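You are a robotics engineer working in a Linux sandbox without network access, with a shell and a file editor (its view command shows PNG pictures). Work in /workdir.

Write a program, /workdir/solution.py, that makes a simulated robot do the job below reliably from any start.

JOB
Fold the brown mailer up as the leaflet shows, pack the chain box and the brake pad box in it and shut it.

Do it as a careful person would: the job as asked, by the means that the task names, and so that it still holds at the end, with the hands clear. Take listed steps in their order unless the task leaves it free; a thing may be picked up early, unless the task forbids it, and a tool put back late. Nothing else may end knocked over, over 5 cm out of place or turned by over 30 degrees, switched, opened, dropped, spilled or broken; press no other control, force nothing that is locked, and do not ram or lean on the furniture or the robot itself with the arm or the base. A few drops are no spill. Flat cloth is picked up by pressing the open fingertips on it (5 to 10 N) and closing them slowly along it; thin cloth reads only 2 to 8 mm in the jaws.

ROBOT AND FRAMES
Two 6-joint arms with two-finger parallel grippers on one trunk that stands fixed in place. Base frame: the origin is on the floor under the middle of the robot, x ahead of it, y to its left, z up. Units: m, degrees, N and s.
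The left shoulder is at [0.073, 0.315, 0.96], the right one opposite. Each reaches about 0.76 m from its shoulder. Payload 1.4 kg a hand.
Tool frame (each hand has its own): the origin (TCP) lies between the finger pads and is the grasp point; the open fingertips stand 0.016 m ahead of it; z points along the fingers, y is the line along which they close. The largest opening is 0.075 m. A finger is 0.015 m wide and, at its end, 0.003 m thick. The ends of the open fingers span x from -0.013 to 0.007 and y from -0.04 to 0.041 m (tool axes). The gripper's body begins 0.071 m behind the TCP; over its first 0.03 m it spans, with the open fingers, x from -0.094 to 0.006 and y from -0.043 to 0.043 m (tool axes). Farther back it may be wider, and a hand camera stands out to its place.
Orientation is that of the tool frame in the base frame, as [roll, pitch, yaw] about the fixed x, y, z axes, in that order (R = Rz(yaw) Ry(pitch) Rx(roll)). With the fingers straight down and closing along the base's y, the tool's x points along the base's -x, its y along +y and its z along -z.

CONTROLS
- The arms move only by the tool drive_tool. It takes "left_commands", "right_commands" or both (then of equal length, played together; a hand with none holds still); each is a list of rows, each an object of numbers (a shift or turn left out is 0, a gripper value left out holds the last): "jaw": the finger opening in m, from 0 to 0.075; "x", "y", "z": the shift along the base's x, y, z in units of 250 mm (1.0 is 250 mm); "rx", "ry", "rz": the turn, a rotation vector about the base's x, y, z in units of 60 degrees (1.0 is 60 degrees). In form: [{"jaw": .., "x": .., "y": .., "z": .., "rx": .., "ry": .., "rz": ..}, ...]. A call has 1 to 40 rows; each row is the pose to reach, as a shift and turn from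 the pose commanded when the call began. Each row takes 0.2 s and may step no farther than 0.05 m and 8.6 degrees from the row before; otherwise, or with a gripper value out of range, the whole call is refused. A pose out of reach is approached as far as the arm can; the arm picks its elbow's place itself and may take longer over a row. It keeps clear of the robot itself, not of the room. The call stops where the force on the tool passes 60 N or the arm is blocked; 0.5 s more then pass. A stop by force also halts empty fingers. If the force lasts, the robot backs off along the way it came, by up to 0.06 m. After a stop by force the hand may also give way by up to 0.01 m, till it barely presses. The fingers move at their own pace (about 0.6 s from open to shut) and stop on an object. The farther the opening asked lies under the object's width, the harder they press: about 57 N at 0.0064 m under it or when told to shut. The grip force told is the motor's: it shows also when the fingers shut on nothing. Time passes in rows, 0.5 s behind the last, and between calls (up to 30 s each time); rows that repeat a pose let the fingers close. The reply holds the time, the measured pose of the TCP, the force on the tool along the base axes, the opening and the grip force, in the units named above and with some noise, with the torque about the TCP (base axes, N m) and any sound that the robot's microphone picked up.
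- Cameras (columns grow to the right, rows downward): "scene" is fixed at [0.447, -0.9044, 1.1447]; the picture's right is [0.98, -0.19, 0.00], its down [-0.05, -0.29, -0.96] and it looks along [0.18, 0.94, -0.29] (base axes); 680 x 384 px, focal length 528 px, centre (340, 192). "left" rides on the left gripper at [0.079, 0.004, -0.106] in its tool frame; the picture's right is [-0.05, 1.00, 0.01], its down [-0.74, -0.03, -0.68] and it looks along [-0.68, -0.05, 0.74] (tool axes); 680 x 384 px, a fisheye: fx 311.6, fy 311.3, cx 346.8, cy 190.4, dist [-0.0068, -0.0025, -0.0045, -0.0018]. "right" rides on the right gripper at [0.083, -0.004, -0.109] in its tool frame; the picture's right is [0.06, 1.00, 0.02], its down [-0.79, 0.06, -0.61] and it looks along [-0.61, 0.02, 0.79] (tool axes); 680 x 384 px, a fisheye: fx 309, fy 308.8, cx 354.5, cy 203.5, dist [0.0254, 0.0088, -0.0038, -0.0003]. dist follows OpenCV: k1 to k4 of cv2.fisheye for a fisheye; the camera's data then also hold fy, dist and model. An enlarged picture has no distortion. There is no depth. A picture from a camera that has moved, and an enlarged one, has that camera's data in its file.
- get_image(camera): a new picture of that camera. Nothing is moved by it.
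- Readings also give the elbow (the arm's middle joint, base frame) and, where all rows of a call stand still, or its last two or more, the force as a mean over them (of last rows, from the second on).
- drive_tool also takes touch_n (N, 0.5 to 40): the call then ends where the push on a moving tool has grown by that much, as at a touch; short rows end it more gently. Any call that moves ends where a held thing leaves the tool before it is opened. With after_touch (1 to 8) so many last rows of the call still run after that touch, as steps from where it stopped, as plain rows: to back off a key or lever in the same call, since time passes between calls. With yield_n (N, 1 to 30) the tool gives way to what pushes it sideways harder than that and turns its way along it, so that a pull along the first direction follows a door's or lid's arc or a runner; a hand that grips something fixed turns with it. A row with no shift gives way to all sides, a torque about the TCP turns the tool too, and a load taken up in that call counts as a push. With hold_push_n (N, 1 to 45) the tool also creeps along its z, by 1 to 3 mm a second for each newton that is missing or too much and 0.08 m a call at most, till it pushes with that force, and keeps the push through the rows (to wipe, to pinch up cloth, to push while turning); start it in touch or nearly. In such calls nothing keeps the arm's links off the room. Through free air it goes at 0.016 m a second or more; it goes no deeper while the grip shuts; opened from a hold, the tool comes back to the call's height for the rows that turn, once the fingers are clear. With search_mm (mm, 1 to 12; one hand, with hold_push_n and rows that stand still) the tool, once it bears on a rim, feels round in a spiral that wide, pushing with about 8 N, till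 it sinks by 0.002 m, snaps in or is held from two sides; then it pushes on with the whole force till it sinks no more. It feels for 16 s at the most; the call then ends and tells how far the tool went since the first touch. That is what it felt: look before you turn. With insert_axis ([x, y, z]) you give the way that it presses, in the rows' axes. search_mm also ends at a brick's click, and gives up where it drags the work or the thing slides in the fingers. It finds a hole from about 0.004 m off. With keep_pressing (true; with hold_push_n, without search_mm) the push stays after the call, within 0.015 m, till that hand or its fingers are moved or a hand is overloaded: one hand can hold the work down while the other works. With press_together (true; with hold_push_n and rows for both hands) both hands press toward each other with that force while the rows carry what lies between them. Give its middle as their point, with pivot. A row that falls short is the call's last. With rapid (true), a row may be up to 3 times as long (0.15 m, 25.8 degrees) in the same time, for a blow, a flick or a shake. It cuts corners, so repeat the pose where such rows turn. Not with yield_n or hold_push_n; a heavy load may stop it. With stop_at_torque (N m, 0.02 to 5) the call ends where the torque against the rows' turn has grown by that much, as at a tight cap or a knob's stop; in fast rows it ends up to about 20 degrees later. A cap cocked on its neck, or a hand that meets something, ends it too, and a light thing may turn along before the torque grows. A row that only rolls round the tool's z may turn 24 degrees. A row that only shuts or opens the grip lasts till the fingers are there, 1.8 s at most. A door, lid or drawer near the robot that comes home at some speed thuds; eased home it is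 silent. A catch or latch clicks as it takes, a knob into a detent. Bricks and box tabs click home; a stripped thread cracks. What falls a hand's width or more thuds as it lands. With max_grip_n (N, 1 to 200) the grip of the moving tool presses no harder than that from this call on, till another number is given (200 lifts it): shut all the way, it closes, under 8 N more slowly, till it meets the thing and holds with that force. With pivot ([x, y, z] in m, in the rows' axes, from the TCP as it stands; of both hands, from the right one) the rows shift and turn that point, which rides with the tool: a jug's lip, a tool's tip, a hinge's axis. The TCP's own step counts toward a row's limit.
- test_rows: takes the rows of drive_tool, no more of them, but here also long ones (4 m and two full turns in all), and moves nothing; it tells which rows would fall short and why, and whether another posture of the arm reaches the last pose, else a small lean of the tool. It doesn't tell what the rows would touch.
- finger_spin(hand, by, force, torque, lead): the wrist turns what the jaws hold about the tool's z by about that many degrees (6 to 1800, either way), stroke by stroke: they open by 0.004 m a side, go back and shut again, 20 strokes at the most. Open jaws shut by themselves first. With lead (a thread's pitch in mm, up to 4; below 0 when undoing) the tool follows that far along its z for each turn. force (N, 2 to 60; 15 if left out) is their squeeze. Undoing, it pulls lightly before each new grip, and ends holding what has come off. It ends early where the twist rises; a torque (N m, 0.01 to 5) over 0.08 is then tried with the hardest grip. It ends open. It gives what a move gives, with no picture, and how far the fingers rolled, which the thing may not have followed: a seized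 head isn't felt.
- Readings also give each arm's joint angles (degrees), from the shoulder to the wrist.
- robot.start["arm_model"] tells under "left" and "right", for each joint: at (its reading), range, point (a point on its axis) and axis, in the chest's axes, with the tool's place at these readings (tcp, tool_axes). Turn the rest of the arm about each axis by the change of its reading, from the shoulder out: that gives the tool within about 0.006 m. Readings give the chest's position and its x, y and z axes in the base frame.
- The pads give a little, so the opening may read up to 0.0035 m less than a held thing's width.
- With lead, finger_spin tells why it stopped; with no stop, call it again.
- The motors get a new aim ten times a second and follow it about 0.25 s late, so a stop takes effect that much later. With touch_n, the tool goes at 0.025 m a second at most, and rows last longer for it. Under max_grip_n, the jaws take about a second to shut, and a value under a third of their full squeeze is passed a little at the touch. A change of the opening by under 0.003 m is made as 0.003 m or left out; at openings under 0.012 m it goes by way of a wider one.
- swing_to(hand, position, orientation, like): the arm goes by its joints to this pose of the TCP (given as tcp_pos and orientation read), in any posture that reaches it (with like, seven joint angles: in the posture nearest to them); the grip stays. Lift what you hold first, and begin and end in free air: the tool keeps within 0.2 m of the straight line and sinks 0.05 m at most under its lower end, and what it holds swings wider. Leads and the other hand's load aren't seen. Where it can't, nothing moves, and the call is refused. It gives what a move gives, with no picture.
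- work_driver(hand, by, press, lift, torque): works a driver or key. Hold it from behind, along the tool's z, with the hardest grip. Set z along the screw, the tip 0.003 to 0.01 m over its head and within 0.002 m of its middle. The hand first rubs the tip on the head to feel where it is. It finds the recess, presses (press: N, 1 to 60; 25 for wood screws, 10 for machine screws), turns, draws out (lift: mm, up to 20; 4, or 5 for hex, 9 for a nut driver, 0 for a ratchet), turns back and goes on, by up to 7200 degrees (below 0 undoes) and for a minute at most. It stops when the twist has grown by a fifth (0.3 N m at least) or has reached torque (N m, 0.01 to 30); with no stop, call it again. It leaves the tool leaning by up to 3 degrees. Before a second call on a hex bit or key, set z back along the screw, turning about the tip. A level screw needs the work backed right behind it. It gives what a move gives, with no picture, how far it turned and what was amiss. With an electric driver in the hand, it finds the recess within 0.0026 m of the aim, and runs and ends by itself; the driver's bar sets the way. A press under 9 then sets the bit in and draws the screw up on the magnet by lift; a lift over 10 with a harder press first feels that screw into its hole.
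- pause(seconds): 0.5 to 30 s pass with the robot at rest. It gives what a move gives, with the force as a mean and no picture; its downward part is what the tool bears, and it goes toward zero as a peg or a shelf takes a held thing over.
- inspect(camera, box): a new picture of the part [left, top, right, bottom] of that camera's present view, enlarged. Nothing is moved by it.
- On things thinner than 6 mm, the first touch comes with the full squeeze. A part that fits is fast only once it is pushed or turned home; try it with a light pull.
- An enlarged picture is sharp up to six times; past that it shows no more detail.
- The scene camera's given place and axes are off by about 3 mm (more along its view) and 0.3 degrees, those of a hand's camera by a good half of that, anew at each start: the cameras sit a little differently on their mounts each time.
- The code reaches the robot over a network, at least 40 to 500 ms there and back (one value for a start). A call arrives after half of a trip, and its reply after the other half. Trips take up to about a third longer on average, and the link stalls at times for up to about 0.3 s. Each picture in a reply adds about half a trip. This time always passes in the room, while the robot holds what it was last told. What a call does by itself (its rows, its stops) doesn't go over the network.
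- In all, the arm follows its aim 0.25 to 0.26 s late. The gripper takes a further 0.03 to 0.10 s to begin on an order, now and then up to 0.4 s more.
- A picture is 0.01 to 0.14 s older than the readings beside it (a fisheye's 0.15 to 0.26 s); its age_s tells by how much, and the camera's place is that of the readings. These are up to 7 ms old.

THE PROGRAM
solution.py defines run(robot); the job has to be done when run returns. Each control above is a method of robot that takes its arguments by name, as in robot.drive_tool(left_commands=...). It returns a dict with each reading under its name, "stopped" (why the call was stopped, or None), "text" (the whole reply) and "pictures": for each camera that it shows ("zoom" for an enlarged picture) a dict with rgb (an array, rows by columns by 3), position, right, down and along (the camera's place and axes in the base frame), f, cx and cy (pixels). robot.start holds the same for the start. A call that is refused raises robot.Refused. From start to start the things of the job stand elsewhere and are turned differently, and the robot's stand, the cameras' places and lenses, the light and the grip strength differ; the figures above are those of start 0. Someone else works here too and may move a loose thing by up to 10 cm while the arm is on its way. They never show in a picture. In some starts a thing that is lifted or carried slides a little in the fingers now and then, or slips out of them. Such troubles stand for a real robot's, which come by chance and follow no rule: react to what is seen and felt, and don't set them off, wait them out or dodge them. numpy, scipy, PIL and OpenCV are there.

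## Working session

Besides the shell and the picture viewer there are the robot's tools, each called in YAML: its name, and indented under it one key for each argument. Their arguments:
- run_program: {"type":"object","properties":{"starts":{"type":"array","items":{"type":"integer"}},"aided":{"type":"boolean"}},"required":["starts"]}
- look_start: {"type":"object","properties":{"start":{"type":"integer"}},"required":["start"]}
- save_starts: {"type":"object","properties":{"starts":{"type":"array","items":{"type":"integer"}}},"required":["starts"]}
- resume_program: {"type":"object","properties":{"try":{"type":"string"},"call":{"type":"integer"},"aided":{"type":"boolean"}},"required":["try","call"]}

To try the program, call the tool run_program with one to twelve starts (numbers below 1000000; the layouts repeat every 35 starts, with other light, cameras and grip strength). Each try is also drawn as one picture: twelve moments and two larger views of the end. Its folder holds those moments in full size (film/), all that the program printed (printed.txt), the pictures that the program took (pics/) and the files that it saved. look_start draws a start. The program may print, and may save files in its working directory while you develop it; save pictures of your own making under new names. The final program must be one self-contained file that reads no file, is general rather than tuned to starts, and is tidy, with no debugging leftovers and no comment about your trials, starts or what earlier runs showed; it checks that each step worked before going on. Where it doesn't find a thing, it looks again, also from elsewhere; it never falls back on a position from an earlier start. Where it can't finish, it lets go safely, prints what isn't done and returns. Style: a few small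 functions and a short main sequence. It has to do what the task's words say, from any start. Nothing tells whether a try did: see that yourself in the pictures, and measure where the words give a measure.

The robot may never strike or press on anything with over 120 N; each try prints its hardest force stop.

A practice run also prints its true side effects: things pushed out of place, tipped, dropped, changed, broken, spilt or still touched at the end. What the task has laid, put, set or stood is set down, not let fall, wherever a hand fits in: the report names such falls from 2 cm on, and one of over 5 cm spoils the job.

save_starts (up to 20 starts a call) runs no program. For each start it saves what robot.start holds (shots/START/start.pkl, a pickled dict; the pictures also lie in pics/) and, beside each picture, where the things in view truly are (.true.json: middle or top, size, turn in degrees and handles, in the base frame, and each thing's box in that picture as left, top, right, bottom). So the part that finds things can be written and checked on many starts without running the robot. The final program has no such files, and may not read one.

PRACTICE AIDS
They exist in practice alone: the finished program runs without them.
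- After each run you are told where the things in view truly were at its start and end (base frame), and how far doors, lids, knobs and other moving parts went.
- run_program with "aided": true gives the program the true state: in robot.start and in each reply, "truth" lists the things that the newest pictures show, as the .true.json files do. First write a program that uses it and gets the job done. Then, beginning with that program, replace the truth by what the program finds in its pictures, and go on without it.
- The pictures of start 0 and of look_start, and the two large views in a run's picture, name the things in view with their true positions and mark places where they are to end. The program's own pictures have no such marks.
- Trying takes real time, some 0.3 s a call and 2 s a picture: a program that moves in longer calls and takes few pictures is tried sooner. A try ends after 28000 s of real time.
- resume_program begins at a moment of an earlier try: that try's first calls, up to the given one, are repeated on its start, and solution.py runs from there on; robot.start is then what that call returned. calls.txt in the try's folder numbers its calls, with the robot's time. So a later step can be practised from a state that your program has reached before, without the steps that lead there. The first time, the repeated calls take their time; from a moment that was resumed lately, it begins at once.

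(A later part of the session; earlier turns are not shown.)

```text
truly, at the start (base frame, m): brown mailer middle [0.433, -0.044, 0.75], turned -67.0 degrees; chain box middle [0.414, 0.317, 0.758], turned 47.0 degrees; brown mailer inside top [0.437, -0.043, 0.752], turned -67.0 degrees; brake pad box middle [0.432, -0.266, 0.757], turned -72.0 degrees; brown mailer right front ear middle [0.4, -0.182, 0.75], turned to -0.0 degrees (shut 90.0, open 0.0); brown mailer right outer wall middle [0.482, -0.159, 0.75], turned to -0.0 degrees (shut 90.0, open 0.0); brown mailer right wall top middle [0.495, -0.191, 0.75], turned to 0.0 degrees (shut 90.0, open 0.0); brown mailer front wall middle [0.354, -0.077, 0.75], turned to 0.0 degrees (shut 90.0, open 0.0); brown mailer left inner wall middle [0.357, 0.135, 0.75], turned to 0.0 degrees (shut 90.0, open 0.0); brown mailer right inner wall middle [0.509, -0.223, 0.75], turned to 0.0 degrees (shut 90.0, open 0.0); brown mailer left wall top middle [0.37, 0.103, 0.75], turned to 0.0 degrees (shut 90.0, open 0.0); brown mailer left outer wall middle [0.384, 0.071, 0.75], turned to -0.0 degrees (shut 90.0, open 0.0); brown mailer left front ear middle [0.311, 0.028, 0.75], turned to -0.0 degrees (shut 90.0, open 0.0); brown mailer right back ear middle [0.555, -0.116, 0.75], turned to 0.0 degrees (shut 90.0, open 0.0); brown mailer left back ear middle [0.466, 0.093, 0.75], turned to 0.0 degrees (shut 90.0, open 0.0); brown mailer back wall middle [0.512, -0.011, 0.75], turned to -0.0 degrees (shut 90.0, open 0.0)
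truly, at the end (base frame, m): brown mailer middle [0.425, 0.013, 0.75], turned -84.0 degrees; chain box middle [0.439, 0.013, 0.761], turned -86.0 degrees; brown mailer inside top [0.429, 0.013, 0.752], turned -84.0 degrees; brake pad box middle [0.434, 0.017, 0.779], turned -86.0 degrees; brown mailer left wall top middle [0.416, 0.103, 0.814], turned to 81.4 degrees (shut 90.0, open 0.0); brown mailer left outer wall middle [0.415, 0.106, 0.782], turned to 89.6 degrees (shut 90.0, open 0.0); brown mailer left front ear middle [0.385, 0.099, 0.781], turned to 89.5 degrees (shut 90.0, open 0.0); brown mailer left inner wall middle [0.416, 0.099, 0.783], turned to 97.9 degrees (shut 90.0, open 0.0); brown mailer left lid wing middle [0.418, 0.093, 0.788], turned to 94.1 degrees (shut 90.0, open 0.0); brown mailer left back ear middle [0.445, 0.105, 0.78], turned to 89.5 degrees (shut 90.0, open 0.0); brown mailer right wall top middle [0.433, -0.077, 0.814], turned to 82.2 degrees (shut 90.0, open 0.0); brown mailer right lid wing middle [0.434, -0.067, 0.788], turned to 93.9 degrees (shut 90.0, open 0.0); brown mailer right outer wall middle [0.434, -0.08, 0.782], turned to 89.6 degrees (shut 90.0, open 0.0); brown mailer right front ear middle [0.403, -0.08, 0.781], turned to 89.5 degrees (shut 90.0, open 0.0); brown mailer right inner wall middle [0.433, -0.073, 0.783], turned to 97.1 degrees (shut 90.0, open 0.0); brown mailer lid middle [0.425, 0.013, 0.811], turned to 91.4 degrees (shut 90.0, open 0.0)
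truly, parts that move: brown mailer right front ear turns from 90 (shut) to 0 (open) degrees: -0 at the start, -12.6 to 142.8 on the way, 89.5 at the end; brown mailer right outer wall turns from 90 (shut) to 0 (open) degrees: -0 at the start, -0 to 90.8 on the way, 89.6 at the end; brown mailer right wall top turns from 90 (shut) to 0 (open) degrees: 0 at the start, -0.3 to 90.5 on the way, 82.2 at the end; brown mailer front wall turns from 90 (shut) to 0 (open) degrees: 0 at the start, 0 to 141 on the way, 89.2 at the end; brown mailer left inner wall turns from 90 (shut) to 0 (open) degrees: 0 at the start, -0.4 to 107.3 on the way, 97.9 at the end; brown mailer right inner wall turns from 90 (shut) to 0 (open) degrees: 0 at the start, -0.1 to 109 on the way, 97.1 at the end; brown mailer left wall top turns from 90 (shut) to 0 (open) degrees: 0 at the start, -0.5 to 99.8 on the way, 81.4 at the end; brown mailer left outer wall turns from 90 (shut) to 0 (open) degrees: -0 at the start, -1.4 to 90.4 on the way, 89.6 at the end
reached S19 @672

start 18: the program ran to its end; ended at 1347 s after 621 calls; force stops 0; side effects: none; picture: runs/079_start18/film.png
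truly, at the start (base frame, m): brown mailer middle [0.447, 0.016, 0.747], turned -114.0 degrees; chain box middle [0.446, 0.378, 0.755], turned 45.0 degrees; brown mailer inside top [0.451, 0.014, 0.748], turned -114.0 degrees; brake pad box middle [0.452, -0.316, 0.754], turned 45.0 degrees; brown mailer right front ear middle [0.324, -0.054, 0.747], turned to -0.0 degrees (shut 90.0, open 0.0); brown mailer right wall top middle [0.382, -0.13, 0.747], turned to 0.0 degrees (shut 90.0, open 0.0); brown mailer left front ear middle [0.416, 0.154, 0.747], turned to -0.0 degrees (shut 90.0, open 0.0); brown mailer right outer wall middle [0.396, -0.098, 0.747], turned to -0.0 degrees (shut 90.0, open 0.0); brown mailer right inner wall middle [0.368, -0.161, 0.747], turned to 0.0 degrees (shut 90.0, open 0.0); brown mailer front wall middle [0.369, 0.051, 0.747], turned to 0.0 degrees (shut 90.0, open 0.0); brown mailer left outer wall middle [0.498, 0.13, 0.747], turned to -0.0 degrees (shut 90.0, open 0.0); brown mailer left wall top middle [0.512, 0.162, 0.747], turned to 0.0 degrees (shut 90.0, open 0.0); brown mailer right back ear middle [0.478, -0.122, 0.747], turned to 0.0 degrees (shut 90.0, open 0.0); brown mailer left inner wall middle [0.526, 0.193, 0.747], turned to 0.0 degrees (shut 90.0, open 0.0); brown mailer back wall middle [0.525, -0.019, 0.747], turned to -0.0 degrees (shut 90.0, open 0.0); brown mailer left back ear middle [0.57, 0.086, 0.747], turned to 0.0 degrees (shut 90.0, open 0.0)
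truly, at the end (base frame, m): brown mailer middle [0.399, -0.001, 0.747], turned -87.0 degrees; chain box middle [0.414, 0.0, 0.758], turned -87.0 degrees; brown mailer inside top [0.403, -0.001, 0.748], turned -87.0 degrees; brake pad box middle [0.409, 0.003, 0.776], turned 92.0 degrees; brown mailer left wall top middle [0.394, 0.089, 0.81], turned to 85.7 degrees (shut 90.0, open 0.0); brown mailer left outer wall middle [0.394, 0.093, 0.778], turned to 89.6 degrees (shut 90.0, open 0.0); brown mailer left inner wall middle [0.395, 0.086, 0.779], turned to 93.6 degrees (shut 90.0, open 0.0); brown mailer left lid wing middle [0.396, 0.079, 0.784], turned to 95.3 degrees (shut 90.0, open 0.0); brown mailer right wall top middle [0.404, -0.091, 0.81], turned to 81.4 degrees (shut 90.0, open 0.0); brown mailer right lid wing middle [0.404, -0.08, 0.784], turned to 95.2 degrees (shut 90.0, open 0.0); brown mailer right outer wall middle [0.404, -0.094, 0.778], turned to 89.6 degrees (shut 90.0, open 0.0); brown mailer right inner wall middle [0.403, -0.087, 0.78], turned to 97.9 degrees (shut 90.0, open 0.0); brown mailer lid middle [0.399, -0.001, 0.807], turned to 91.3 degrees (shut 90.0, open 0.0); brown mailer tuck flap middle [0.348, -0.003, 0.777], turned to 88.2 degrees (shut 90.0, open 0.0); brown mailer front wall middle [0.345, -0.003, 0.778], turned to 89.2 degrees (shut 90.0, open 0.0); brown mailer back wall middle [0.452, 0.002, 0.778], turned to 91.2 degrees (shut 90.0, open 0.0)
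truly, parts that move: brown mailer right front ear turns from 90 (shut) to 0 (open) degrees: -0 at the start, -21.3 to 145.8 on the way, 89.5 at the end; brown mailer right wall top turns from 90 (shut) to 0 (open) degrees: 0 at the start, -0.3 to 92.4 on the way, 81.4 at the end; brown mailer left front ear turns from 90 (shut) to 0 (open) degrees: -0 at the start, -21.3 to 142.8 on the way, 89.5 at the end; brown mailer right outer wall turns from 90 (shut) to 0 (open) degrees: -0 at the start, -0.1 to 90.5 on the way, 89.6 at the end; brown mailer right inner wall turns from 90 (shut) to 0 (open) degrees: 0 at the start, 0 to 111.6 on the way, 97.9 at the end; brown mailer front wall turns from 90 (shut) to 0 (open) degrees: 0 at the start, -0.2 to 144 on the way, 89.2 at the end; brown mailer left outer wall turns from 90 (shut) to 0 (open) degrees: -0 at the start, -1.9 to 90.4 on the way, 89.6 at the end; brown mailer left wall top turns from 90 (shut) to 0 (open) degrees: 0 at the start, -0.3 to 99.8 on the way, 85.7 at the end
reached S19 @621

start 23: the program ran to its end; ended at 1451 s after 710 calls; force stops 0; side effects: none; picture: runs/079_start23/film.png
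truly, at the start (base frame, m): brown mailer middle [0.401, -0.046, 0.746], turned -98.0 degrees; chain box middle [0.389, 0.282, 0.754], turned 46.0 degrees; brown mailer inside top [0.405, -0.047, 0.747], turned -98.0 degrees; brake pad box middle [0.507, -0.345, 0.753], turned -102.0 degrees; brown mailer left front ear middle [0.333, 0.078, 0.746], turned to -0.0 degrees (shut 90.0, open 0.0); brown mailer front wall middle [0.317, -0.034, 0.746], turned to 0.0 degrees (shut 90.0, open 0.0); brown mailer left outer wall middle [0.418, 0.078, 0.746], turned to -0.0 degrees (shut 90.0, open 0.0); brown mailer left wall top middle [0.423, 0.112, 0.746], turned to 0.0 degrees (shut 90.0, open 0.0); brown mailer left inner wall middle [0.428, 0.146, 0.746], turned to 0.0 degrees (shut 90.0, open 0.0); brown mailer right inner wall middle [0.374, -0.238, 0.746], turned to 0.0 degrees (shut 90.0, open 0.0); brown mailer left back ear middle [0.5, 0.055, 0.746], turned to 0.0 degrees (shut 90.0, open 0.0); brown mailer right front ear middle [0.302, -0.147, 0.746], turned to -0.0 degrees (shut 90.0, open 0.0); brown mailer right wall top middle [0.379, -0.204, 0.746], turned to 0.0 degrees (shut 90.0, open 0.0); brown mailer back wall middle [0.486, -0.058, 0.746], turned to -0.0 degrees (shut 90.0, open 0.0); brown mailer right outer wall middle [0.384, -0.17, 0.746], turned to -0.0 degrees (shut 90.0, open 0.0); brown mailer left lid wing middle [0.584, 0.035, 0.746], turned to 0.0 degrees (shut 90.0, open 0.0)
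truly, at the end (base frame, m): brown mailer middle [0.475, 0.041, 0.746], turned -63.0 degrees; chain box middle [0.485, 0.048, 0.757], turned -66.0 degrees; brown mailer inside top [0.479, 0.043, 0.747], turned -63.0 degrees; brake pad box middle [0.484, 0.05, 0.775], turned -68.0 degrees; brown mailer left lid wing middle [0.439, 0.113, 0.83], turned to 94.1 degrees (shut 90.0, open 0.0); brown mailer left wall top middle [0.434, 0.122, 0.809], turned to 85.2 degrees (shut 90.0, open 0.0); brown mailer right lid wing middle [0.512, -0.03, 0.83], turned to 94.1 degrees (shut 90.0, open 0.0); brown mailer left outer wall middle [0.433, 0.125, 0.777], turned to 89.6 degrees (shut 90.0, open 0.0); brown mailer right wall top middle [0.516, -0.039, 0.809], turned to 78.8 degrees (shut 90.0, open 0.0); brown mailer left inner wall middle [0.436, 0.119, 0.778], turned to 95.0 degrees (shut 90.0, open 0.0); brown mailer right outer wall middle [0.517, -0.042, 0.777], turned to 89.7 degrees (shut 90.0, open 0.0); brown mailer right inner wall middle [0.514, -0.036, 0.779], turned to 100.4 degrees (shut 90.0, open 0.0); brown mailer tuck flap middle [0.433, 0.02, 0.88], turned to 53.1 degrees (shut 90.0, open 0.0); brown mailer lid middle [0.49, 0.049, 0.846], turned to 44.0 degrees (shut 90.0, open 0.0); brown mailer front wall middle [0.427, 0.017, 0.777], turned to 90.6 degrees (shut 90.0, open 0.0); brown mailer back wall middle [0.523, 0.065, 0.777], turned to 90.3 degrees (shut 90.0, open 0.0)
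truly, parts that move: brown mailer left front ear turns from 90 (shut) to 0 (open) degrees: -0 at the start, -14.4 to 143.9 on the way, 89.5 at the end; brown mailer front wall turns from 90 (shut) to 0 (open) degrees: 0 at the start, 0 to 141.8 on the way, 90.6 at the end; brown mailer left outer wall turns from 90 (shut) to 0 (open) degrees: -0 at the start, -1.7 to 90.4 on the way, 89.6 at the end; brown mailer left wall top turns from 90 (shut) to 0 (open) degrees: 0 at the start, -0.4 to 99.8 on the way, 85.2 at the end; brown mailer left inner wall turns from 90 (shut) to 0 (open) degrees: 0 at the start, -0.5 to 108.3 on the way, 95 at the end; brown mailer right inner wall turns from 90 (shut) to 0 (open) degrees: 0 at the start, 0 to 109.6 on the way, 100.4 at the end; brown mailer left back ear turns from 90 (shut) to 0 (open) degrees: 0 at the start, -8.4 to 139.4 on the way, 89.5 at the end; brown mailer right front ear turns from 90 (shut) to 0 (open) degrees: -0 at the start, -14.4 to 142.8 on the way, 89.5 at the end
FAILED S18 shutting the lid @710

start 25: the program ran to its end; ended at 1758 s after 696 calls; force stops 0; side effects: none; picture: runs/079_start25/film.png
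truly, at the start (base frame, m): brown mailer middle [0.368, 0.095, 0.731], turned -106.0 degrees; chain box middle [0.418, 0.427, 0.739], turned -155.0 degrees; brown mailer inside top [0.372, 0.094, 0.733], turned -106.0 degrees; brake pad box middle [0.377, -0.261, 0.739], turned 148.0 degrees; brown mailer left inner wall middle [0.422, 0.281, 0.731], turned to 0.0 degrees (shut 90.0, open 0.0); brown mailer left wall top middle [0.412, 0.248, 0.731], turned to 0.0 degrees (shut 90.0, open 0.0); brown mailer left front ear middle [0.319, 0.227, 0.731], turned to -0.0 degrees (shut 90.0, open 0.0); brown mailer left outer wall middle [0.403, 0.215, 0.731], turned to -0.0 degrees (shut 90.0, open 0.0); brown mailer right inner wall middle [0.314, -0.092, 0.731], turned to 0.0 degrees (shut 90.0, open 0.0); brown mailer right wall top middle [0.324, -0.059, 0.731], turned to 0.0 degrees (shut 90.0, open 0.0); brown mailer right outer wall middle [0.333, -0.025, 0.731], turned to -0.0 degrees (shut 90.0, open 0.0); brown mailer right front ear middle [0.256, 0.009, 0.731], turned to -0.0 degrees (shut 90.0, open 0.0); brown mailer left back ear middle [0.48, 0.181, 0.731], turned to 0.0 degrees (shut 90.0, open 0.0); brown mailer right back ear middle [0.417, -0.038, 0.731], turned to 0.0 degrees (shut 90.0, open 0.0); brown mailer front wall middle [0.286, 0.119, 0.731], turned to 0.0 degrees (shut 90.0, open 0.0); brown mailer back wall middle [0.45, 0.071, 0.731], turned to -0.0 degrees (shut 90.0, open 0.0)
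truly, at the end (base frame, m): brown mailer middle [0.467, 0.03, 0.731], turned -62.0 degrees; chain box middle [0.477, 0.035, 0.742], turned 117.0 degrees; brake pad box middle [0.47, 0.036, 0.761], turned -64.0 degrees; brown mailer left wall top middle [0.424, 0.109, 0.795], turned to 86.8 degrees (shut 90.0, open 0.0); brown mailer left lid wing middle [0.427, 0.099, 0.806], turned to 95.0 degrees (shut 90.0, open 0.0); brown mailer left outer wall middle [0.423, 0.112, 0.763], turned to 89.6 degrees (shut 90.0, open 0.0); brown mailer right lid wing middle [0.502, -0.042, 0.806], turned to 94.6 degrees (shut 90.0, open 0.0); brown mailer left inner wall middle [0.426, 0.106, 0.764], turned to 93.3 degrees (shut 90.0, open 0.0); brown mailer right wall top middle [0.51, -0.05, 0.795], turned to 82.3 degrees (shut 90.0, open 0.0); brown mailer right outer wall middle [0.511, -0.052, 0.763], turned to 89.6 degrees (shut 90.0, open 0.0); brown mailer right inner wall middle [0.508, -0.046, 0.764], turned to 97.0 degrees (shut 90.0, open 0.0); brown mailer tuck flap middle [0.416, 0.003, 0.844], turned to 59.4 degrees (shut 90.0, open 0.0); brown mailer lid middle [0.476, 0.035, 0.825], turned to 53.7 degrees (shut 90.0, open 0.0); brown mailer front wall middle [0.42, 0.005, 0.763], turned to 90.6 degrees (shut 90.0, open 0.0); brown mailer back wall middle [0.514, 0.055, 0.763], turned to 90.6 degrees (shut 90.0, open 0.0); club jersey middle [0.766, -0.4, 0.765], its own corners (two of the hem, then the upper outer ends) [[0.685, -0.4, 0.732], [0.76, -0.378, 0.731], [0.787, -0.498, 0.731], [0.702, -0.33, 0.733]], the middle of its top edge [0.86, -0.449, 0.732], 17% lying open
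truly, parts that move: brown mailer left inner wall turns from 90 (shut) to 0 (open) degrees: 0 at the start, -0.3 to 108.9 on the way, 93.3 at the end; brown mailer left wall top turns from 90 (shut) to 0 (open) degrees: 0 at the start, -0.3 to 99.7 on the way, 86.8 at the end; brown mailer left front ear turns from 90 (shut) to 0 (open) degrees: -0 at the start, -17 to 144.5 on the way, 89.5 at the end; brown mailer left outer wall turns from 90 (shut) to 0 (open) degrees: -0 at the start, -2.6 to 90.4 on the way, 89.6 at the end; brown mailer right inner wall turns from 90 (shut) to 0 (open) degrees: 0 at the start, 0 to 108.8 on the way, 97 at the end; brown mailer right wall top turns from 90 (shut) to 0 (open) degrees: 0 at the start, -0.2 to 92.6 on the way, 82.3 at the end; brown mailer right outer wall turns from 90 (shut) to 0 (open) degrees: -0 at the start, -0 to 91.3 on the way, 89.6 at the end; brown mailer right front ear turns from 90 (shut) to 0 (open) degrees: -0 at the start, -17 to 143.7 on the way, 89.5 at the end
FAILED S18 shutting the lid @696

start 26: the program ran to its end; ended at 586 s after 273 calls; force stops 0; side effects: wm box is still touched; picture: runs/079_start26/film.png
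truly, at the start (base frame, m): brown mailer middle [0.429, 0.042, 0.742], turned -78.0 degrees; chain box middle [0.458, 0.33, 0.75], turned -180.0 degrees; brown mailer inside top [0.433, 0.043, 0.744], turned -78.0 degrees; brake pad box middle [0.49, -0.24, 0.749], turned -134.0 degrees; brown mailer left inner wall middle [0.389, 0.232, 0.742], turned to 0.0 degrees (shut 90.0, open 0.0); brown mailer left wall top middle [0.396, 0.199, 0.742], turned to 0.0 degrees (shut 90.0, open 0.0); brown mailer left outer wall middle [0.403, 0.165, 0.742], turned to -0.0 degrees (shut 90.0, open 0.0); brown mailer left front ear middle [0.323, 0.137, 0.742], turned to -0.0 degrees (shut 90.0, open 0.0); brown mailer left back ear middle [0.488, 0.171, 0.742], turned to 0.0 degrees (shut 90.0, open 0.0); brown mailer front wall middle [0.345, 0.025, 0.742], turned to 0.0 degrees (shut 90.0, open 0.0); brown mailer left lid wing middle [0.573, 0.18, 0.742], turned to 0.0 degrees (shut 90.0, open 0.0); brown mailer back wall middle [0.512, 0.06, 0.742], turned to -0.0 degrees (shut 90.0, open 0.0); brown mailer lid middle [0.594, 0.077, 0.742], turned to -0.0 degrees (shut 90.0, open 0.0); brown mailer right front ear middle [0.37, -0.086, 0.742], turned to -0.0 degrees (shut 90.0, open 0.0); brown mailer right outer wall middle [0.454, -0.08, 0.742], turned to -0.0 degrees (shut 90.0, open 0.0); brown mailer right back ear middle [0.534, -0.052, 0.742], turned to 0.0 degrees (shut 90.0, open 0.0)
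truly, at the end (base frame, m): brown mailer middle [0.415, -0.002, 0.742], turned -89.0 degrees; chain box middle [0.428, 0.368, 0.75], turned 90.0 degrees; brown mailer inside top [0.419, -0.002, 0.744], turned -89.0 degrees; brake pad box middle [0.457, -0.329, 0.749], turned -90.0 degrees; brown mailer back wall middle [0.496, -0.001, 0.759], turned to 31.5 degrees (shut 90.0, open 0.0); brown mailer front wall middle [0.359, -0.002, 0.773], turned to 85.7 degrees (shut 90.0, open 0.0); brown mailer right back ear middle [0.496, -0.115, 0.758], turned to 0.0 degrees (shut 90.0, open 0.0); brown mailer left back ear middle [0.494, 0.113, 0.758], turned to 0.2 degrees (shut 90.0, open 0.0); brown mailer lid middle [0.568, 0.0, 0.803], turned to 0.1 degrees (shut 90.0, open 0.0); brown mailer right outer wall middle [0.417, -0.127, 0.742], turned to 0.0 degrees (shut 90.0, open 0.0); brown mailer left outer wall middle [0.414, 0.123, 0.742], turned to 0.0 degrees (shut 90.0, open 0.0); brown mailer right front ear middle [0.356, -0.116, 0.772], turned to -8.9 degrees (shut 90.0, open 0.0); brown mailer left front ear middle [0.354, 0.111, 0.772], turned to -8.9 degrees (shut 90.0, open 0.0); brown mailer right lid wing middle [0.565, -0.105, 0.808], turned to 16.1 degrees (shut 90.0, open 0.0); brown mailer right wall top middle [0.417, -0.162, 0.742], turned to 0.0 degrees (shut 90.0, open 0.0); brown mailer left lid wing middle [0.567, 0.105, 0.803], turned to 0.0 degrees (shut 90.0, open 0.0)
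truly, parts that move: brown mailer left inner wall turns from 90 (shut) to 0 (open) degrees: 0 at the start, 0 to 0 on the way, -0 at the end; brown mailer left wall top turns from 90 (shut) to 0 (open) degrees: 0 at the start, 0 to 0 on the way, 0 at the end; brown mailer left outer wall turns from 90 (shut) to 0 (open) degrees: -0 at the start, -0 to 1.8 on the way, 0 at the end; brown mailer left front ear turns from 90 (shut) to 0 (open) degrees: -0 at the start, -20.5 to -0 on the way, -8.9 at the end; brown mailer left back ear turns from 90 (shut) to 0 (open) degrees: 0 at the start, 0 to 1.2 on the way, 0.2 at the end; brown mailer front wall turns from 90 (shut) to 0 (open) degrees: 0 at the start, 0 to 143.8 on the way, 85.7 at the end; brown mailer left lid wing turns from 90 (shut) to 0 (open) degrees: 0 at the start, 0 to 0.1 on the way, 0 at the end; brown mailer back wall turns from 90 (shut) to 0 (open) degrees: -0 at the start, -0 to 80.8 on the way, 31.5 at the end
FAILED S5 raising the front wall @273

start 27: the program ran to its end; ended at 1480 s after 669 calls; force stops 0; side effects: none; picture: runs/079_start27/film.png
truly, at the start (base frame, m): brown mailer middle [0.391, 0.082, 0.745], turned -97.0 degrees; chain box middle [0.325, 0.372, 0.753], turned -96.0 degrees; brown mailer inside top [0.395, 0.082, 0.747], turned -97.0 degrees; brake pad box middle [0.395, -0.279, 0.752], turned 127.0 degrees; brown mailer left front ear middle [0.322, 0.205, 0.745], turned to -0.0 degrees (shut 90.0, open 0.0); brown mailer left outer wall middle [0.406, 0.206, 0.745], turned to -0.0 degrees (shut 90.0, open 0.0); brown mailer left wall top middle [0.411, 0.241, 0.745], turned to 0.0 degrees (shut 90.0, open 0.0); brown mailer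 left inner wall middle [0.415, 0.275, 0.745], turned to 0.0 degrees (shut 90.0, open 0.0); brown mailer right front ear middle [0.294, -0.02, 0.745], turned to -0.0 degrees (shut 90.0, open 0.0); brown mailer front wall middle [0.307, 0.093, 0.745], turned to 0.0 degrees (shut 90.0, open 0.0); brown mailer right wall top middle [0.372, -0.076, 0.745], turned to 0.0 degrees (shut 90.0, open 0.0); brown mailer right outer wall middle [0.376, -0.042, 0.745], turned to -0.0 degrees (shut 90.0, open 0.0); brown mailer right inner wall middle [0.368, -0.11, 0.745], turned to 0.0 degrees (shut 90.0, open 0.0); brown mailer left back ear middle [0.489, 0.185, 0.745], turned to 0.0 degrees (shut 90.0, open 0.0); brown mailer back wall middle [0.476, 0.072, 0.745], turned to -0.0 degrees (shut 90.0, open 0.0); brown mailer right back ear middle [0.461, -0.041, 0.745], turned to 0.0 degrees (shut 90.0, open 0.0)
truly, at the end (base frame, m): brown mailer middle [0.421, -0.006, 0.745], turned -84.0 degrees; chain box middle [0.434, -0.003, 0.756], turned 94.0 degrees; brake pad box middle [0.428, 0.0, 0.774], turned -84.0 degrees; brown mailer left wall top middle [0.413, 0.084, 0.808], turned to 85.9 degrees (shut 90.0, open 0.0); brown mailer left outer wall middle [0.412, 0.087, 0.777], turned to 89.6 degrees (shut 90.0, open 0.0); brown mailer left front ear middle [0.382, 0.081, 0.776], turned to 89.5 degrees (shut 90.0, open 0.0); brown mailer left inner wall middle [0.413, 0.08, 0.778], turned to 93.5 degrees (shut 90.0, open 0.0); brown mailer left lid wing middle [0.415, 0.074, 0.783], turned to 94.4 degrees (shut 90.0, open 0.0); brown mailer right wall top middle [0.43, -0.096, 0.809], turned to 77.2 degrees (shut 90.0, open 0.0); brown mailer left back ear middle [0.442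, 0.087, 0.775], turned to 89.5 degrees (shut 90.0, open 0.0); brown mailer right outer wall middle [0.431, -0.099, 0.777], turned to 89.7 degrees (shut 90.0, open 0.0); brown mailer right inner wall middle [0.43, -0.092, 0.779], turned to 101.9 degrees (shut 90.0, open 0.0); brown mailer right lid wing middle [0.43, -0.085, 0.783], turned to 95.5 degrees (shut 90.0, open 0.0); brown mailer lid middle [0.422, -0.006, 0.806], turned to 91.4 degrees (shut 90.0, open 0.0); brown mailer front wall middle [0.367, -0.011, 0.776], turned to 89.3 degrees (shut 90.0, open 0.0); brown mailer tuck flap middle [0.37, -0.011, 0.775], turned to 88.2 degrees (shut 90.0, open 0.0)
truly, parts that move: brown mailer left front ear turns from 90 (shut) to 0 (open) degrees: -0 at the start, -13.6 to 140.2 on the way, 89.5 at the end; brown mailer left outer wall turns from 90 (shut) to 0 (open) degrees: -0 at the start, -1.7 to 90.4 on the way, 89.6 at the end; brown mailer left wall top turns from 90 (shut) to 0 (open) degrees: 0 at the start, 0 to 99.7 on the way, 85.9 at the end; brown mailer left inner wall turns from 90 (shut) to 0 (open) degrees: 0 at the start, 0 to 108.3 on the way, 93.5 at the end; brown mailer right front ear turns from 90 (shut) to 0 (open) degrees: -0 at the start, -13.6 to 143.7 on the way, 89.5 at the end; brown mailer front wall turns from 90 (shut) to 0 (open) degrees: 0 at the start, 0 to 141.4 on the way, 89.3 at the end; brown mailer right wall top turns from 90 (shut) to 0 (open) degrees: 0 at the start, -0.2 to 81 on the way, 77.2 at the end; brown mailer right outer wall turns from 90 (shut) to 0 (open) degrees: -0 at the start, -0 to 91.6 on the way, 89.7 at the end
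reached S19 @669

start 28: the program ran to its end; ended at 1477 s after 699 calls; force stops 0; side effects: none; picture: runs/079_start28/film.png
truly, at the start (base frame, m): brown mailer middle [0.364, -0.074, 0.732], turned -96.0 degrees; chain box middle [0.369, 0.244, 0.74], turned 86.0 degrees; brown mailer inside top [0.368, -0.074, 0.733], turned -96.0 degrees; brake pad box middle [0.318, -0.436, 0.738], turned -3.0 degrees; brown mailer left front ear middle [0.291, 0.047, 0.732], turned to -0.0 degrees (shut 90.0, open 0.0); brown mailer left outer wall middle [0.376, 0.05, 0.732], turned to -0.0 degrees (shut 90.0, open 0.0); brown mailer right wall top middle [0.348, -0.233, 0.732], turned to 0.0 degrees (shut 90.0, open 0.0); brown mailer left wall top middle [0.379, 0.085, 0.732], turned to 0.0 degrees (shut 90.0, open 0.0); brown mailer right outer wall middle [0.352, -0.199, 0.732], turned to -0.0 degrees (shut 90.0, open 0.0); brown mailer right inner wall middle [0.345, -0.267, 0.732], turned to 0.0 degrees (shut 90.0, open 0.0); brown mailer front wall middle [0.279, -0.066, 0.732], turned to 0.0 degrees (shut 90.0, open 0.0); brown mailer left inner wall middle [0.383, 0.119, 0.732], turned to 0.0 degrees (shut 90.0, open 0.0); brown mailer right front ear middle [0.269, -0.179, 0.732], turned to -0.0 degrees (shut 90.0, open 0.0); brown mailer right back ear middle [0.437, -0.195, 0.732], turned to 0.0 degrees (shut 90.0, open 0.0); brown mailer left back ear middle [0.459, 0.031, 0.732], turned to 0.0 degrees (shut 90.0, open 0.0); brown mailer back wall middle [0.449, -0.082, 0.732], turned to -0.0 degrees (shut 90.0, open 0.0)
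truly, at the end (base frame, m): brown mailer middle [0.407, -0.001, 0.732], turned -85.0 degrees; chain box middle [0.423, -0.001, 0.743], turned 95.0 degrees; brown mailer inside top [0.411, -0.001, 0.733], turned -85.0 degrees; brake pad box middle [0.414, 0.001, 0.76], turned 95.0 degrees; brown mailer left wall top middle [0.399, 0.089, 0.795], turned to 86.0 degrees (shut 90.0, open 0.0); brown mailer left outer wall middle [0.398, 0.092, 0.763], turned to 89.6 degrees (shut 90.0, open 0.0); brown mailer left front ear middle [0.368, 0.086, 0.762], turned to 89.5 degrees (shut 90.0, open 0.0); brown mailer left inner wall middle [0.399, 0.085, 0.764], turned to 93.3 degrees (shut 90.0, open 0.0); brown mailer left lid wing middle [0.401, 0.079, 0.769], turned to 94.1 degrees (shut 90.0, open 0.0); brown mailer right wall top middle [0.415, -0.091, 0.795], turned to 80.7 degrees (shut 90.0, open 0.0); brown mailer left back ear middle [0.428, 0.092, 0.761], turned to 89.5 degrees (shut 90.0, open 0.0); brown mailer right lid wing middle [0.416, -0.08, 0.769], turned to 95.2 degrees (shut 90.0, open 0.0); brown mailer right outer wall middle [0.416, -0.094, 0.763], turned to 89.6 degrees (shut 90.0, open 0.0); brown mailer right inner wall middle [0.415, -0.087, 0.765], turned to 98.6 degrees (shut 90.0, open 0.0); brown mailer right front ear middle [0.385, -0.093, 0.762], turned to 89.5 degrees (shut 90.0, open 0.0); brown mailer lid middle [0.407, -0.001, 0.792], turned to 91.3 degrees (shut 90.0, open 0.0)
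truly, parts that move: brown mailer left front ear turns from 90 (shut) to 0 (open) degrees: -0 at the start, -21.2 to 143.7 on the way, 89.5 at the end; brown mailer left outer wall turns from 90 (shut) to 0 (open) degrees: -0 at the start, -1.8 to 90.4 on the way, 89.6 at the end; brown mailer right wall top turns from 90 (shut) to 0 (open) degrees: 0 at the start, -0.3 to 90.7 on the way, 80.7 at the end; brown mailer left wall top turns from 90 (shut) to 0 (open) degrees: 0 at the start, 0 to 99.7 on the way, 86 at the end; brown mailer right outer wall turns from 90 (shut) to 0 (open) degrees: -0 at the start, -0 to 90.8 on the way, 89.6 at the end; brown mailer right inner wall turns from 90 (shut) to 0 (open) degrees: 0 at the start, 0 to 110.5 on the way, 98.6 at the end; brown mailer front wall turns from 90 (shut) to 0 (open) degrees: 0 at the start, 0 to 144 on the way, 89.2 at the end; brown mailer left inner wall turns from 90 (shut) to 0 (open) degrees: 0 at the start, 0 to 100.6 on the way, 93.3 at the end
reached S19 @699
```

```bash
cd /workdir; cat solution.py; cat dev/stub.py; wc -l src/*.py; ls runs | tail -15; cat dev/build.py; cat dev/harness.py
```

```text
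import sys;sys.path.insert(0,'/workdir/dev')
from harness import *
def run(robot):
    n=layout(robot) if robot else 0
    if n in (12,23,25): sabotage('tuck_flap','(106, 111)','(100, 84)')
    go(robot,cheat=False,tries=3)
import sys;sys.path.insert(0,'/workdir/dev')
from harness import *
def run(robot): go(robot,cheat=False,tries=3)
   86 src/a_geometry.py
  100 src/b_mailer.py
  135 src/c_arm.py
  129 src/d_motion.py
  253 src/e_vision.py
   69 src/f_survey.py
  106 src/g_around.py
  143 src/h_boxes.py
   95 src/i_walls.py
  134 src/j_sides.py
   94 src/k_lid.py
   57 src/l_main.py
 1401 total
078_start21
078_start22
078_start3
078_start8
078_start9
079_start12
079_start16
079_start18
079_start23
079_start25
079_start26
079_start27
079_start28
079_start3
079_start8
import glob
def source(): return ''.join(open(f).read() for f in sorted(glob.glob('/workdir/src/*.py')))
def load(g):
    for f in sorted(glob.glob('/workdir/src/*.py')): exec(compile(open(f).read(),f,'exec'),g)
import sys,pickle,time,glob,os,copy
sys.path.insert(0,'/workdir/dev');import build;build.load(globals())
np.set_printoptions(precision=1,suppress=True,linewidth=220)
SHORT=lambda n:''.join(w[0] for w in n.replace('brown mailer ','').split())
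class H: old={}
def autotrace(name,r):
    if not getattr(H,'m',None) or not hasattr(H,'G'): return
    fr=sys._getframe(2);st=[]
    while fr:
        n=fr.f_code.co_name
        if n not in('call','play','g','<lambda>','<module>','_run_code','_run_module_as_main','run'): st.append(n)
        fr=fr.f_back
    old=H.old;ch=[]
    new={SHORT(n):t['now'] for n,t in H.truth.items() if 'now' in t}
    if 'brown mailer' in H.truth:
        p=true_place();new['tilt']=H.truth['brown mailer'].get('tilt',0)
        if abs(p-old.get('M',0)).max()>1.6: old['M']=p;ch.append(f'M{p.round().astype(int)}')
    for k,v in new.items():
        if abs(v-old.get(k,0))>1.5: old[k]=v;ch.append(f'{k}={v:.0f}')
    F=inv(H.m.frame);hs=[]
    if 'left_joint angles' in r:
        for a in H.rig.arms.values():
            a.read(r);P=(F@a.hand)[:3,3]
            if norm(np.r_[P,a.opening]-old.get(a.name,0))>1:
                old[a.name]=np.r_[P,a.opening];hs.append(f"{a.name[0].upper()}{P.round().astype(int)} e{(F@(a.hand-a.goal))[:3,3].round().astype(int)} p{(F[:3,:3]@a.load).round().astype(int)} w{a.opening:.0f}")
    with open('trace.txt','a') as f: f.write(re.sub(r' +',' ',f"#{H.n} {'/'.join(st[::-1][-3:])} {' '.join(hs)} | {' '.join(ch)}\n").replace('[ ','[').replace(' p[0 0 0]',''))
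def autock(r):
    if not getattr(H,'m',None) or not hasattr(H,'G') or 'left_joint angles' not in r: return
    for a in H.rig.arms.values(): a.read(r)
    key=np.r_[H.t,H.rig.arms[LEFT].joints,H.rig.arms[RIGHT].joints]
    d={k:v for k,v in H.rig.__dict__.items() if k!='robot'}
    with open('ck.pkl','ab') as f: pickle.dump((key,d,H.m,{k:getattr(H,k,None) for k in('n','G','scene','z0','extra','old','step')}),f)
def stream(f):
    with open(f,'rb') as g:
        while g.peek(1): yield pickle.load(g)
class Proxy:
    def __init__(s,robot): s._r=robot; s.start=robot.start; s.Refused=robot.Refused; H.n=0; H.last=robot.start; H.truth={}; H.shots=0;s.note(robot.start)
    def note(s,r):
        if 'time_s' in r: H.t=r['time_s']
        H.truth={t['name'].replace('lid wing','wing'):t for t in r.get('truth',[])}
    def __getattr__(s,name):
        f=getattr(s._r,name)
        def g(**kw):
            r=f(**kw); H.n+=1; H.last=r; s.note(r); autotrace(name,r); autock(r)
            if name in('drive_tool','pause','swing_to'):
                extra=[l for l in r['text'].split('\n') if not l.startswith(('left_','right_','chest','time_s','left joints','right joints','stops so far')) and l.strip()]
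                if extra: open('trace.txt','a').write(f'#{H.n} x >> '+' | '.join(extra)[:160]+'\n');note(f'  >>#{H.n} '+' | '.join(extra)[:200].replace('leant on something, up to','leant').replace('out of reach, approached as far as the arm can','OOR'))
            return r
        return g
_look=Rig.look
def look(self,side):
    v=_look(self,side);v.n=H.n
    m=getattr(H,'m',None)
    pickle.dump(dict(pic=v.picture,arm=v.arm,truth=H.truth,old=dict(H.old),G=getattr(H,'G',None),m=m,ask=getattr(H,'ask',None),step=getattr(H,'step',-1),by=sys._getframe(1).f_code.co_name),open(f'v{H.n:04d}.pkl','wb'))
    return v
Rig.look=look
def tpose(t): return lying(*1000*np.array(t['centre'][:2]),t['yaw'])
def flat(T): return np.r_[T[:2,3],bearing(T[:,0])]
def true_place(name='brown mailer'):
    return flat(H.G@tpose(H.truth[name]))
def sync(m=None,angles=True):
    m=m or H.m
    if 'brown mailer' in H.truth: m.place=true_place()
    for n,t in H.truth.items():
        k=n.replace('brown mailer ','')
        if angles and k in m.angles and 'now' in t: m.angles[k]=t['now']
def state():
    out=''
    if 'brown mailer' in H.truth: out=f"M{flat(inv(H.m.frame)@lying(*true_place()))}"+(f" tilt{H.truth['brown mailer']['tilt']}" if H.truth['brown mailer'].get('tilt') else '')
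    return out+' '+' '.join(f"{SHORT(n)}={t['now']:.0f}" for n,t in sorted(H.truth.items()) if abs(t.get('now',0))>.5)
def log(msg,*sides):
    F=inv(H.m.frame);o=[]
    for s in sides:
        a=H.rig.arms[s];o.append(f"{a.name[0]}{(F@a.hand)[:3,3]} e{(F@(a.hand-a.goal))[:3,3]} F{(F[:3,:3]@a.force).round().astype(int)} w{a.opening:.1f}")
    print(f'#{H.n} {msg}',*o,state())
def mark(name): print(f'CK {name} call {H.n} t={H.t}')
def begin(robot):
    p=Proxy(robot)
    if robot.start['time_s']>1:
        rig=Rig.__new__(Rig);rig.robot=p;H.rig=rig
        key=np.r_[H.t,np.array(robot.start['left_joint angles'])[JOINTS],np.array(robot.start['right_joint angles'])[JOINTS]]
        C=[pickle.load(open(f,'rb')) for f in glob.glob('/workdir/ck/*.pkl') if abs(float(os.path.basename(f).split('_')[0])-H.t)<20]
        for f in sorted(glob.glob('/workdir/runs/*/ck.pkl'))[::-1]:
            if any(norm(c[0]-key)<.2 for c in C): break
            C+=[c for c in stream(f) if abs(c[0][0]-H.t)<5]
        k,d,H.m,h=min(C[::-1],key=lambda c:norm(c[0]-key));print('resume mismatch',norm(k-key).round(2))
        rig.__dict__.update(d)
        for a,b in h.items(): setattr(H,a,b)
        N=[int(l.split()[0]) for f in sorted(glob.glob('/workdir/runs/*/calls.txt')) for l in open(f) if l.split()[1:2]==[f'{H.t:.1f}'] and abs(int(l.split()[0])-H.n)<4]
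        if N: H.n=N[-1]
        for a in rig.arms.values():
            if not hasattr(a,'push'): a.push=a.load=np.zeros(3)
        return rig,H.m
    rig=H.rig=Rig(p);H.scene={k:v for k,v in robot.start['pictures']['scene'].items() if k!='rgb'};H.m=None
    m,sights=survey(rig);H.m=m;H.sights=sights;H.G=np.eye(4);H.z0=740
    if 'brown mailer' in H.truth: H.G=m.frame@inv(tpose(H.truth['brown mailer']));H.z0=1000*H.truth['brown mailer']['foot_top_z'][0]
    E=np.array([(m.frame@c@inv(v.arm.mount)-v.placed(v.arm.errors)@inv(v.arm.mount))[:3,3] for v,c,w in sights])
    note('survey',len(sights),m.place,'res',E.std(0).round(2).tolist(),'G',flat(H.G),'cpu',round(time.process_time()))
    return rig,m
def save(im,msg=''):
    im=np.ascontiguousarray(im[...,::-1]).astype('uint8'); cv2.putText(im,f'{H.shots} {msg}',(5,20),0,.6,(0,255,255),2); cv2.imwrite(f's{H.shots:03d}.png',im); H.shots+=1
def shot(msg='',P=(0,20,50),half=150):
    sc=H.scene;d=(carry(inv(H.G)@H.m.frame,P)+H.z0*Z)/1000-sc['position'];z=d@sc['along'];u=sc['cx']+sc['f']*(d@sc['right'])/z;v=sc['cy']+sc['f']*(d@sc['down'])/z;w=sc['f']*half/1000/z
    save(H.rig.robot.inspect(camera='scene',box=[u-w,v-w,u+w,v+w])['pictures']['zoom']['rgb'],msg)
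def peek(side,msg=''): save(H.rig.look(side).picture['rgb'],msg)
import re
def row_to(side,T):
    arm=H.rig.arms[side];q,mg=arm.solve(T,arm.aim);tcp=arm.chain(q)[0]@inv(TIPS);b=arm.order@inv(TIPS)
    return dict(zip(('x','y','z','rx','ry','rz','jaw'),map(float,(*(tcp-b)[:3,3]/250,*untwist(tcp@inv(b))[3:]/60,min(arm.jaw,75)/1000))))
def probe(side,T):
    t=H.rig.robot.test_rows(**{H.rig.arms[side].name+'_commands':[row_to(side,T)]})['text']
    k=re.search(r'short by ([\d.]+) m',t)
    return (1000*float(k.group(1)) if k else 0),t
def zoom(side,P,half=40,msg=''):
    v=_look(H.rig,side);W=carry(H.m.frame,P);u=v.pixels(W);w=310*half/norm(W-v.camera[:3,3])
    save(H.rig.robot.inspect(camera=v.arm.name,box=[u[0]-w*1.7,u[1]-w,u[0]+w*1.7,u[1]+w])['pictures']['zoom']['rgb'],msg)
def ang(*names): return [next((t['now'] for n,t in H.truth.items() if SHORT(n)==k and 'now' in t),np.nan) for k in names]
def tab(msg,s='r'):
    a=ang(s+'ow',s+'wt',s+'iw');p=H.m.spot(INNER[1],(226.3,0,1.5),dict(zip((OUTER[1],RIM[1],INNER[1]),np.nan_to_num(a))))
    print(H.n,msg,a,ang('fw','bw'),f'tab {p[0]:.2f} {p[2]:.2f}')

def note(*a):
    with open('log.txt','a') as f: print(*a,file=f)
def true_angle(n): return H.truth.get('brown mailer '+n,{}).get('now',H.old.get(SHORT(n),0)) if n!=FLOOR else H.old.get('tilt',0)
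_observe=observe
def observe(rig,m,side,*a,**k):
    expected=dict(m.hoped);H.ask=(H.n,expected);n0=H.n;err=''
    try: _observe(rig,m,side,*a,**k)
    except Trouble as e:
        if not H.cheat: note('  observe failed');raise
        err='FAILED';m.angles.update(expected);m.hoped={}
    if 'brown mailer' in H.truth:
        loose=[n for n,v in m.angles.items() if v%90 or n in expected]
        note(f'  #{H.n} see{(m.place-true_place()).round(1)}',*[f'{SHORT(n)}={m.angles[n]:.0f}/{true_angle(n):.0f}' for n in loose],err)
        if H.cheat:
            if not true_angle(FLOOR): m.place=true_place()
            for n in loose: m.angles[n]=true_angle(n)+1e-3
def go(robot,until=99,cheat=False,tries=2,first=None):
    rig,m=begin(robot);H.cheat=cheat;m.__dict__.setdefault('hoped',{})
    for i in range(first if first is not None else getattr(H,'step',None) or 0,min(until,len(STEPS))):
        what,step,*args=STEPS[i];H.step=i;autock(H.last);note(f'S{i} @{H.n} {what}');H.tries=0
        def logged(*a):
            H.tries+=1
            if H.tries>max(tries,4*(i<3)): raise StopIteration
            try: ok=step(*a)
            except (Trouble,rig.robot.Refused) as e: note(f'  trouble @{H.n}',str(e)[:150]);shot(f'S{i}');raise
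            if not ok and step is not square_blank: note(f'  not done @{H.n}',m.place,state());shot(f'S{i}')
            return ok
        try: attempt(rig,m,what,logged,*args)
        except (Trouble,StopIteration) as e: print(f'FAILED S{i} {what} @{H.n}',e);return
    H.step=i+1;autock(H.last);print(f'reached S{i+1} @{H.n}')
def layout(robot):
    return min(range(35),key=lambda n:norm(np.subtract(pickle.load(open(f'/workdir/shots/{n}/start.pkl','rb'))['pictures']['scene']['position'],robot.start['pictures']['scene']['position'])))
def sabotage(name,old,new):
    """the first call of a function runs with a changed source"""
    good=globals()[name];s=re.search(r'^def '+name+r'\(.*?(?=^\S)',build.source(),re.S|re.M)[0];assert old in s
    g={};exec(s.replace(old,new),globals(),g);used=[]
    def once(*a):
        if used: return good(*a)
        used.append(1);note('  SABOTAGE',name);return g[name](*a)
    globals()[name]=once
    STEPS[:]=[(w,once if f is good else f,*a) for w,f,*a in STEPS]
```

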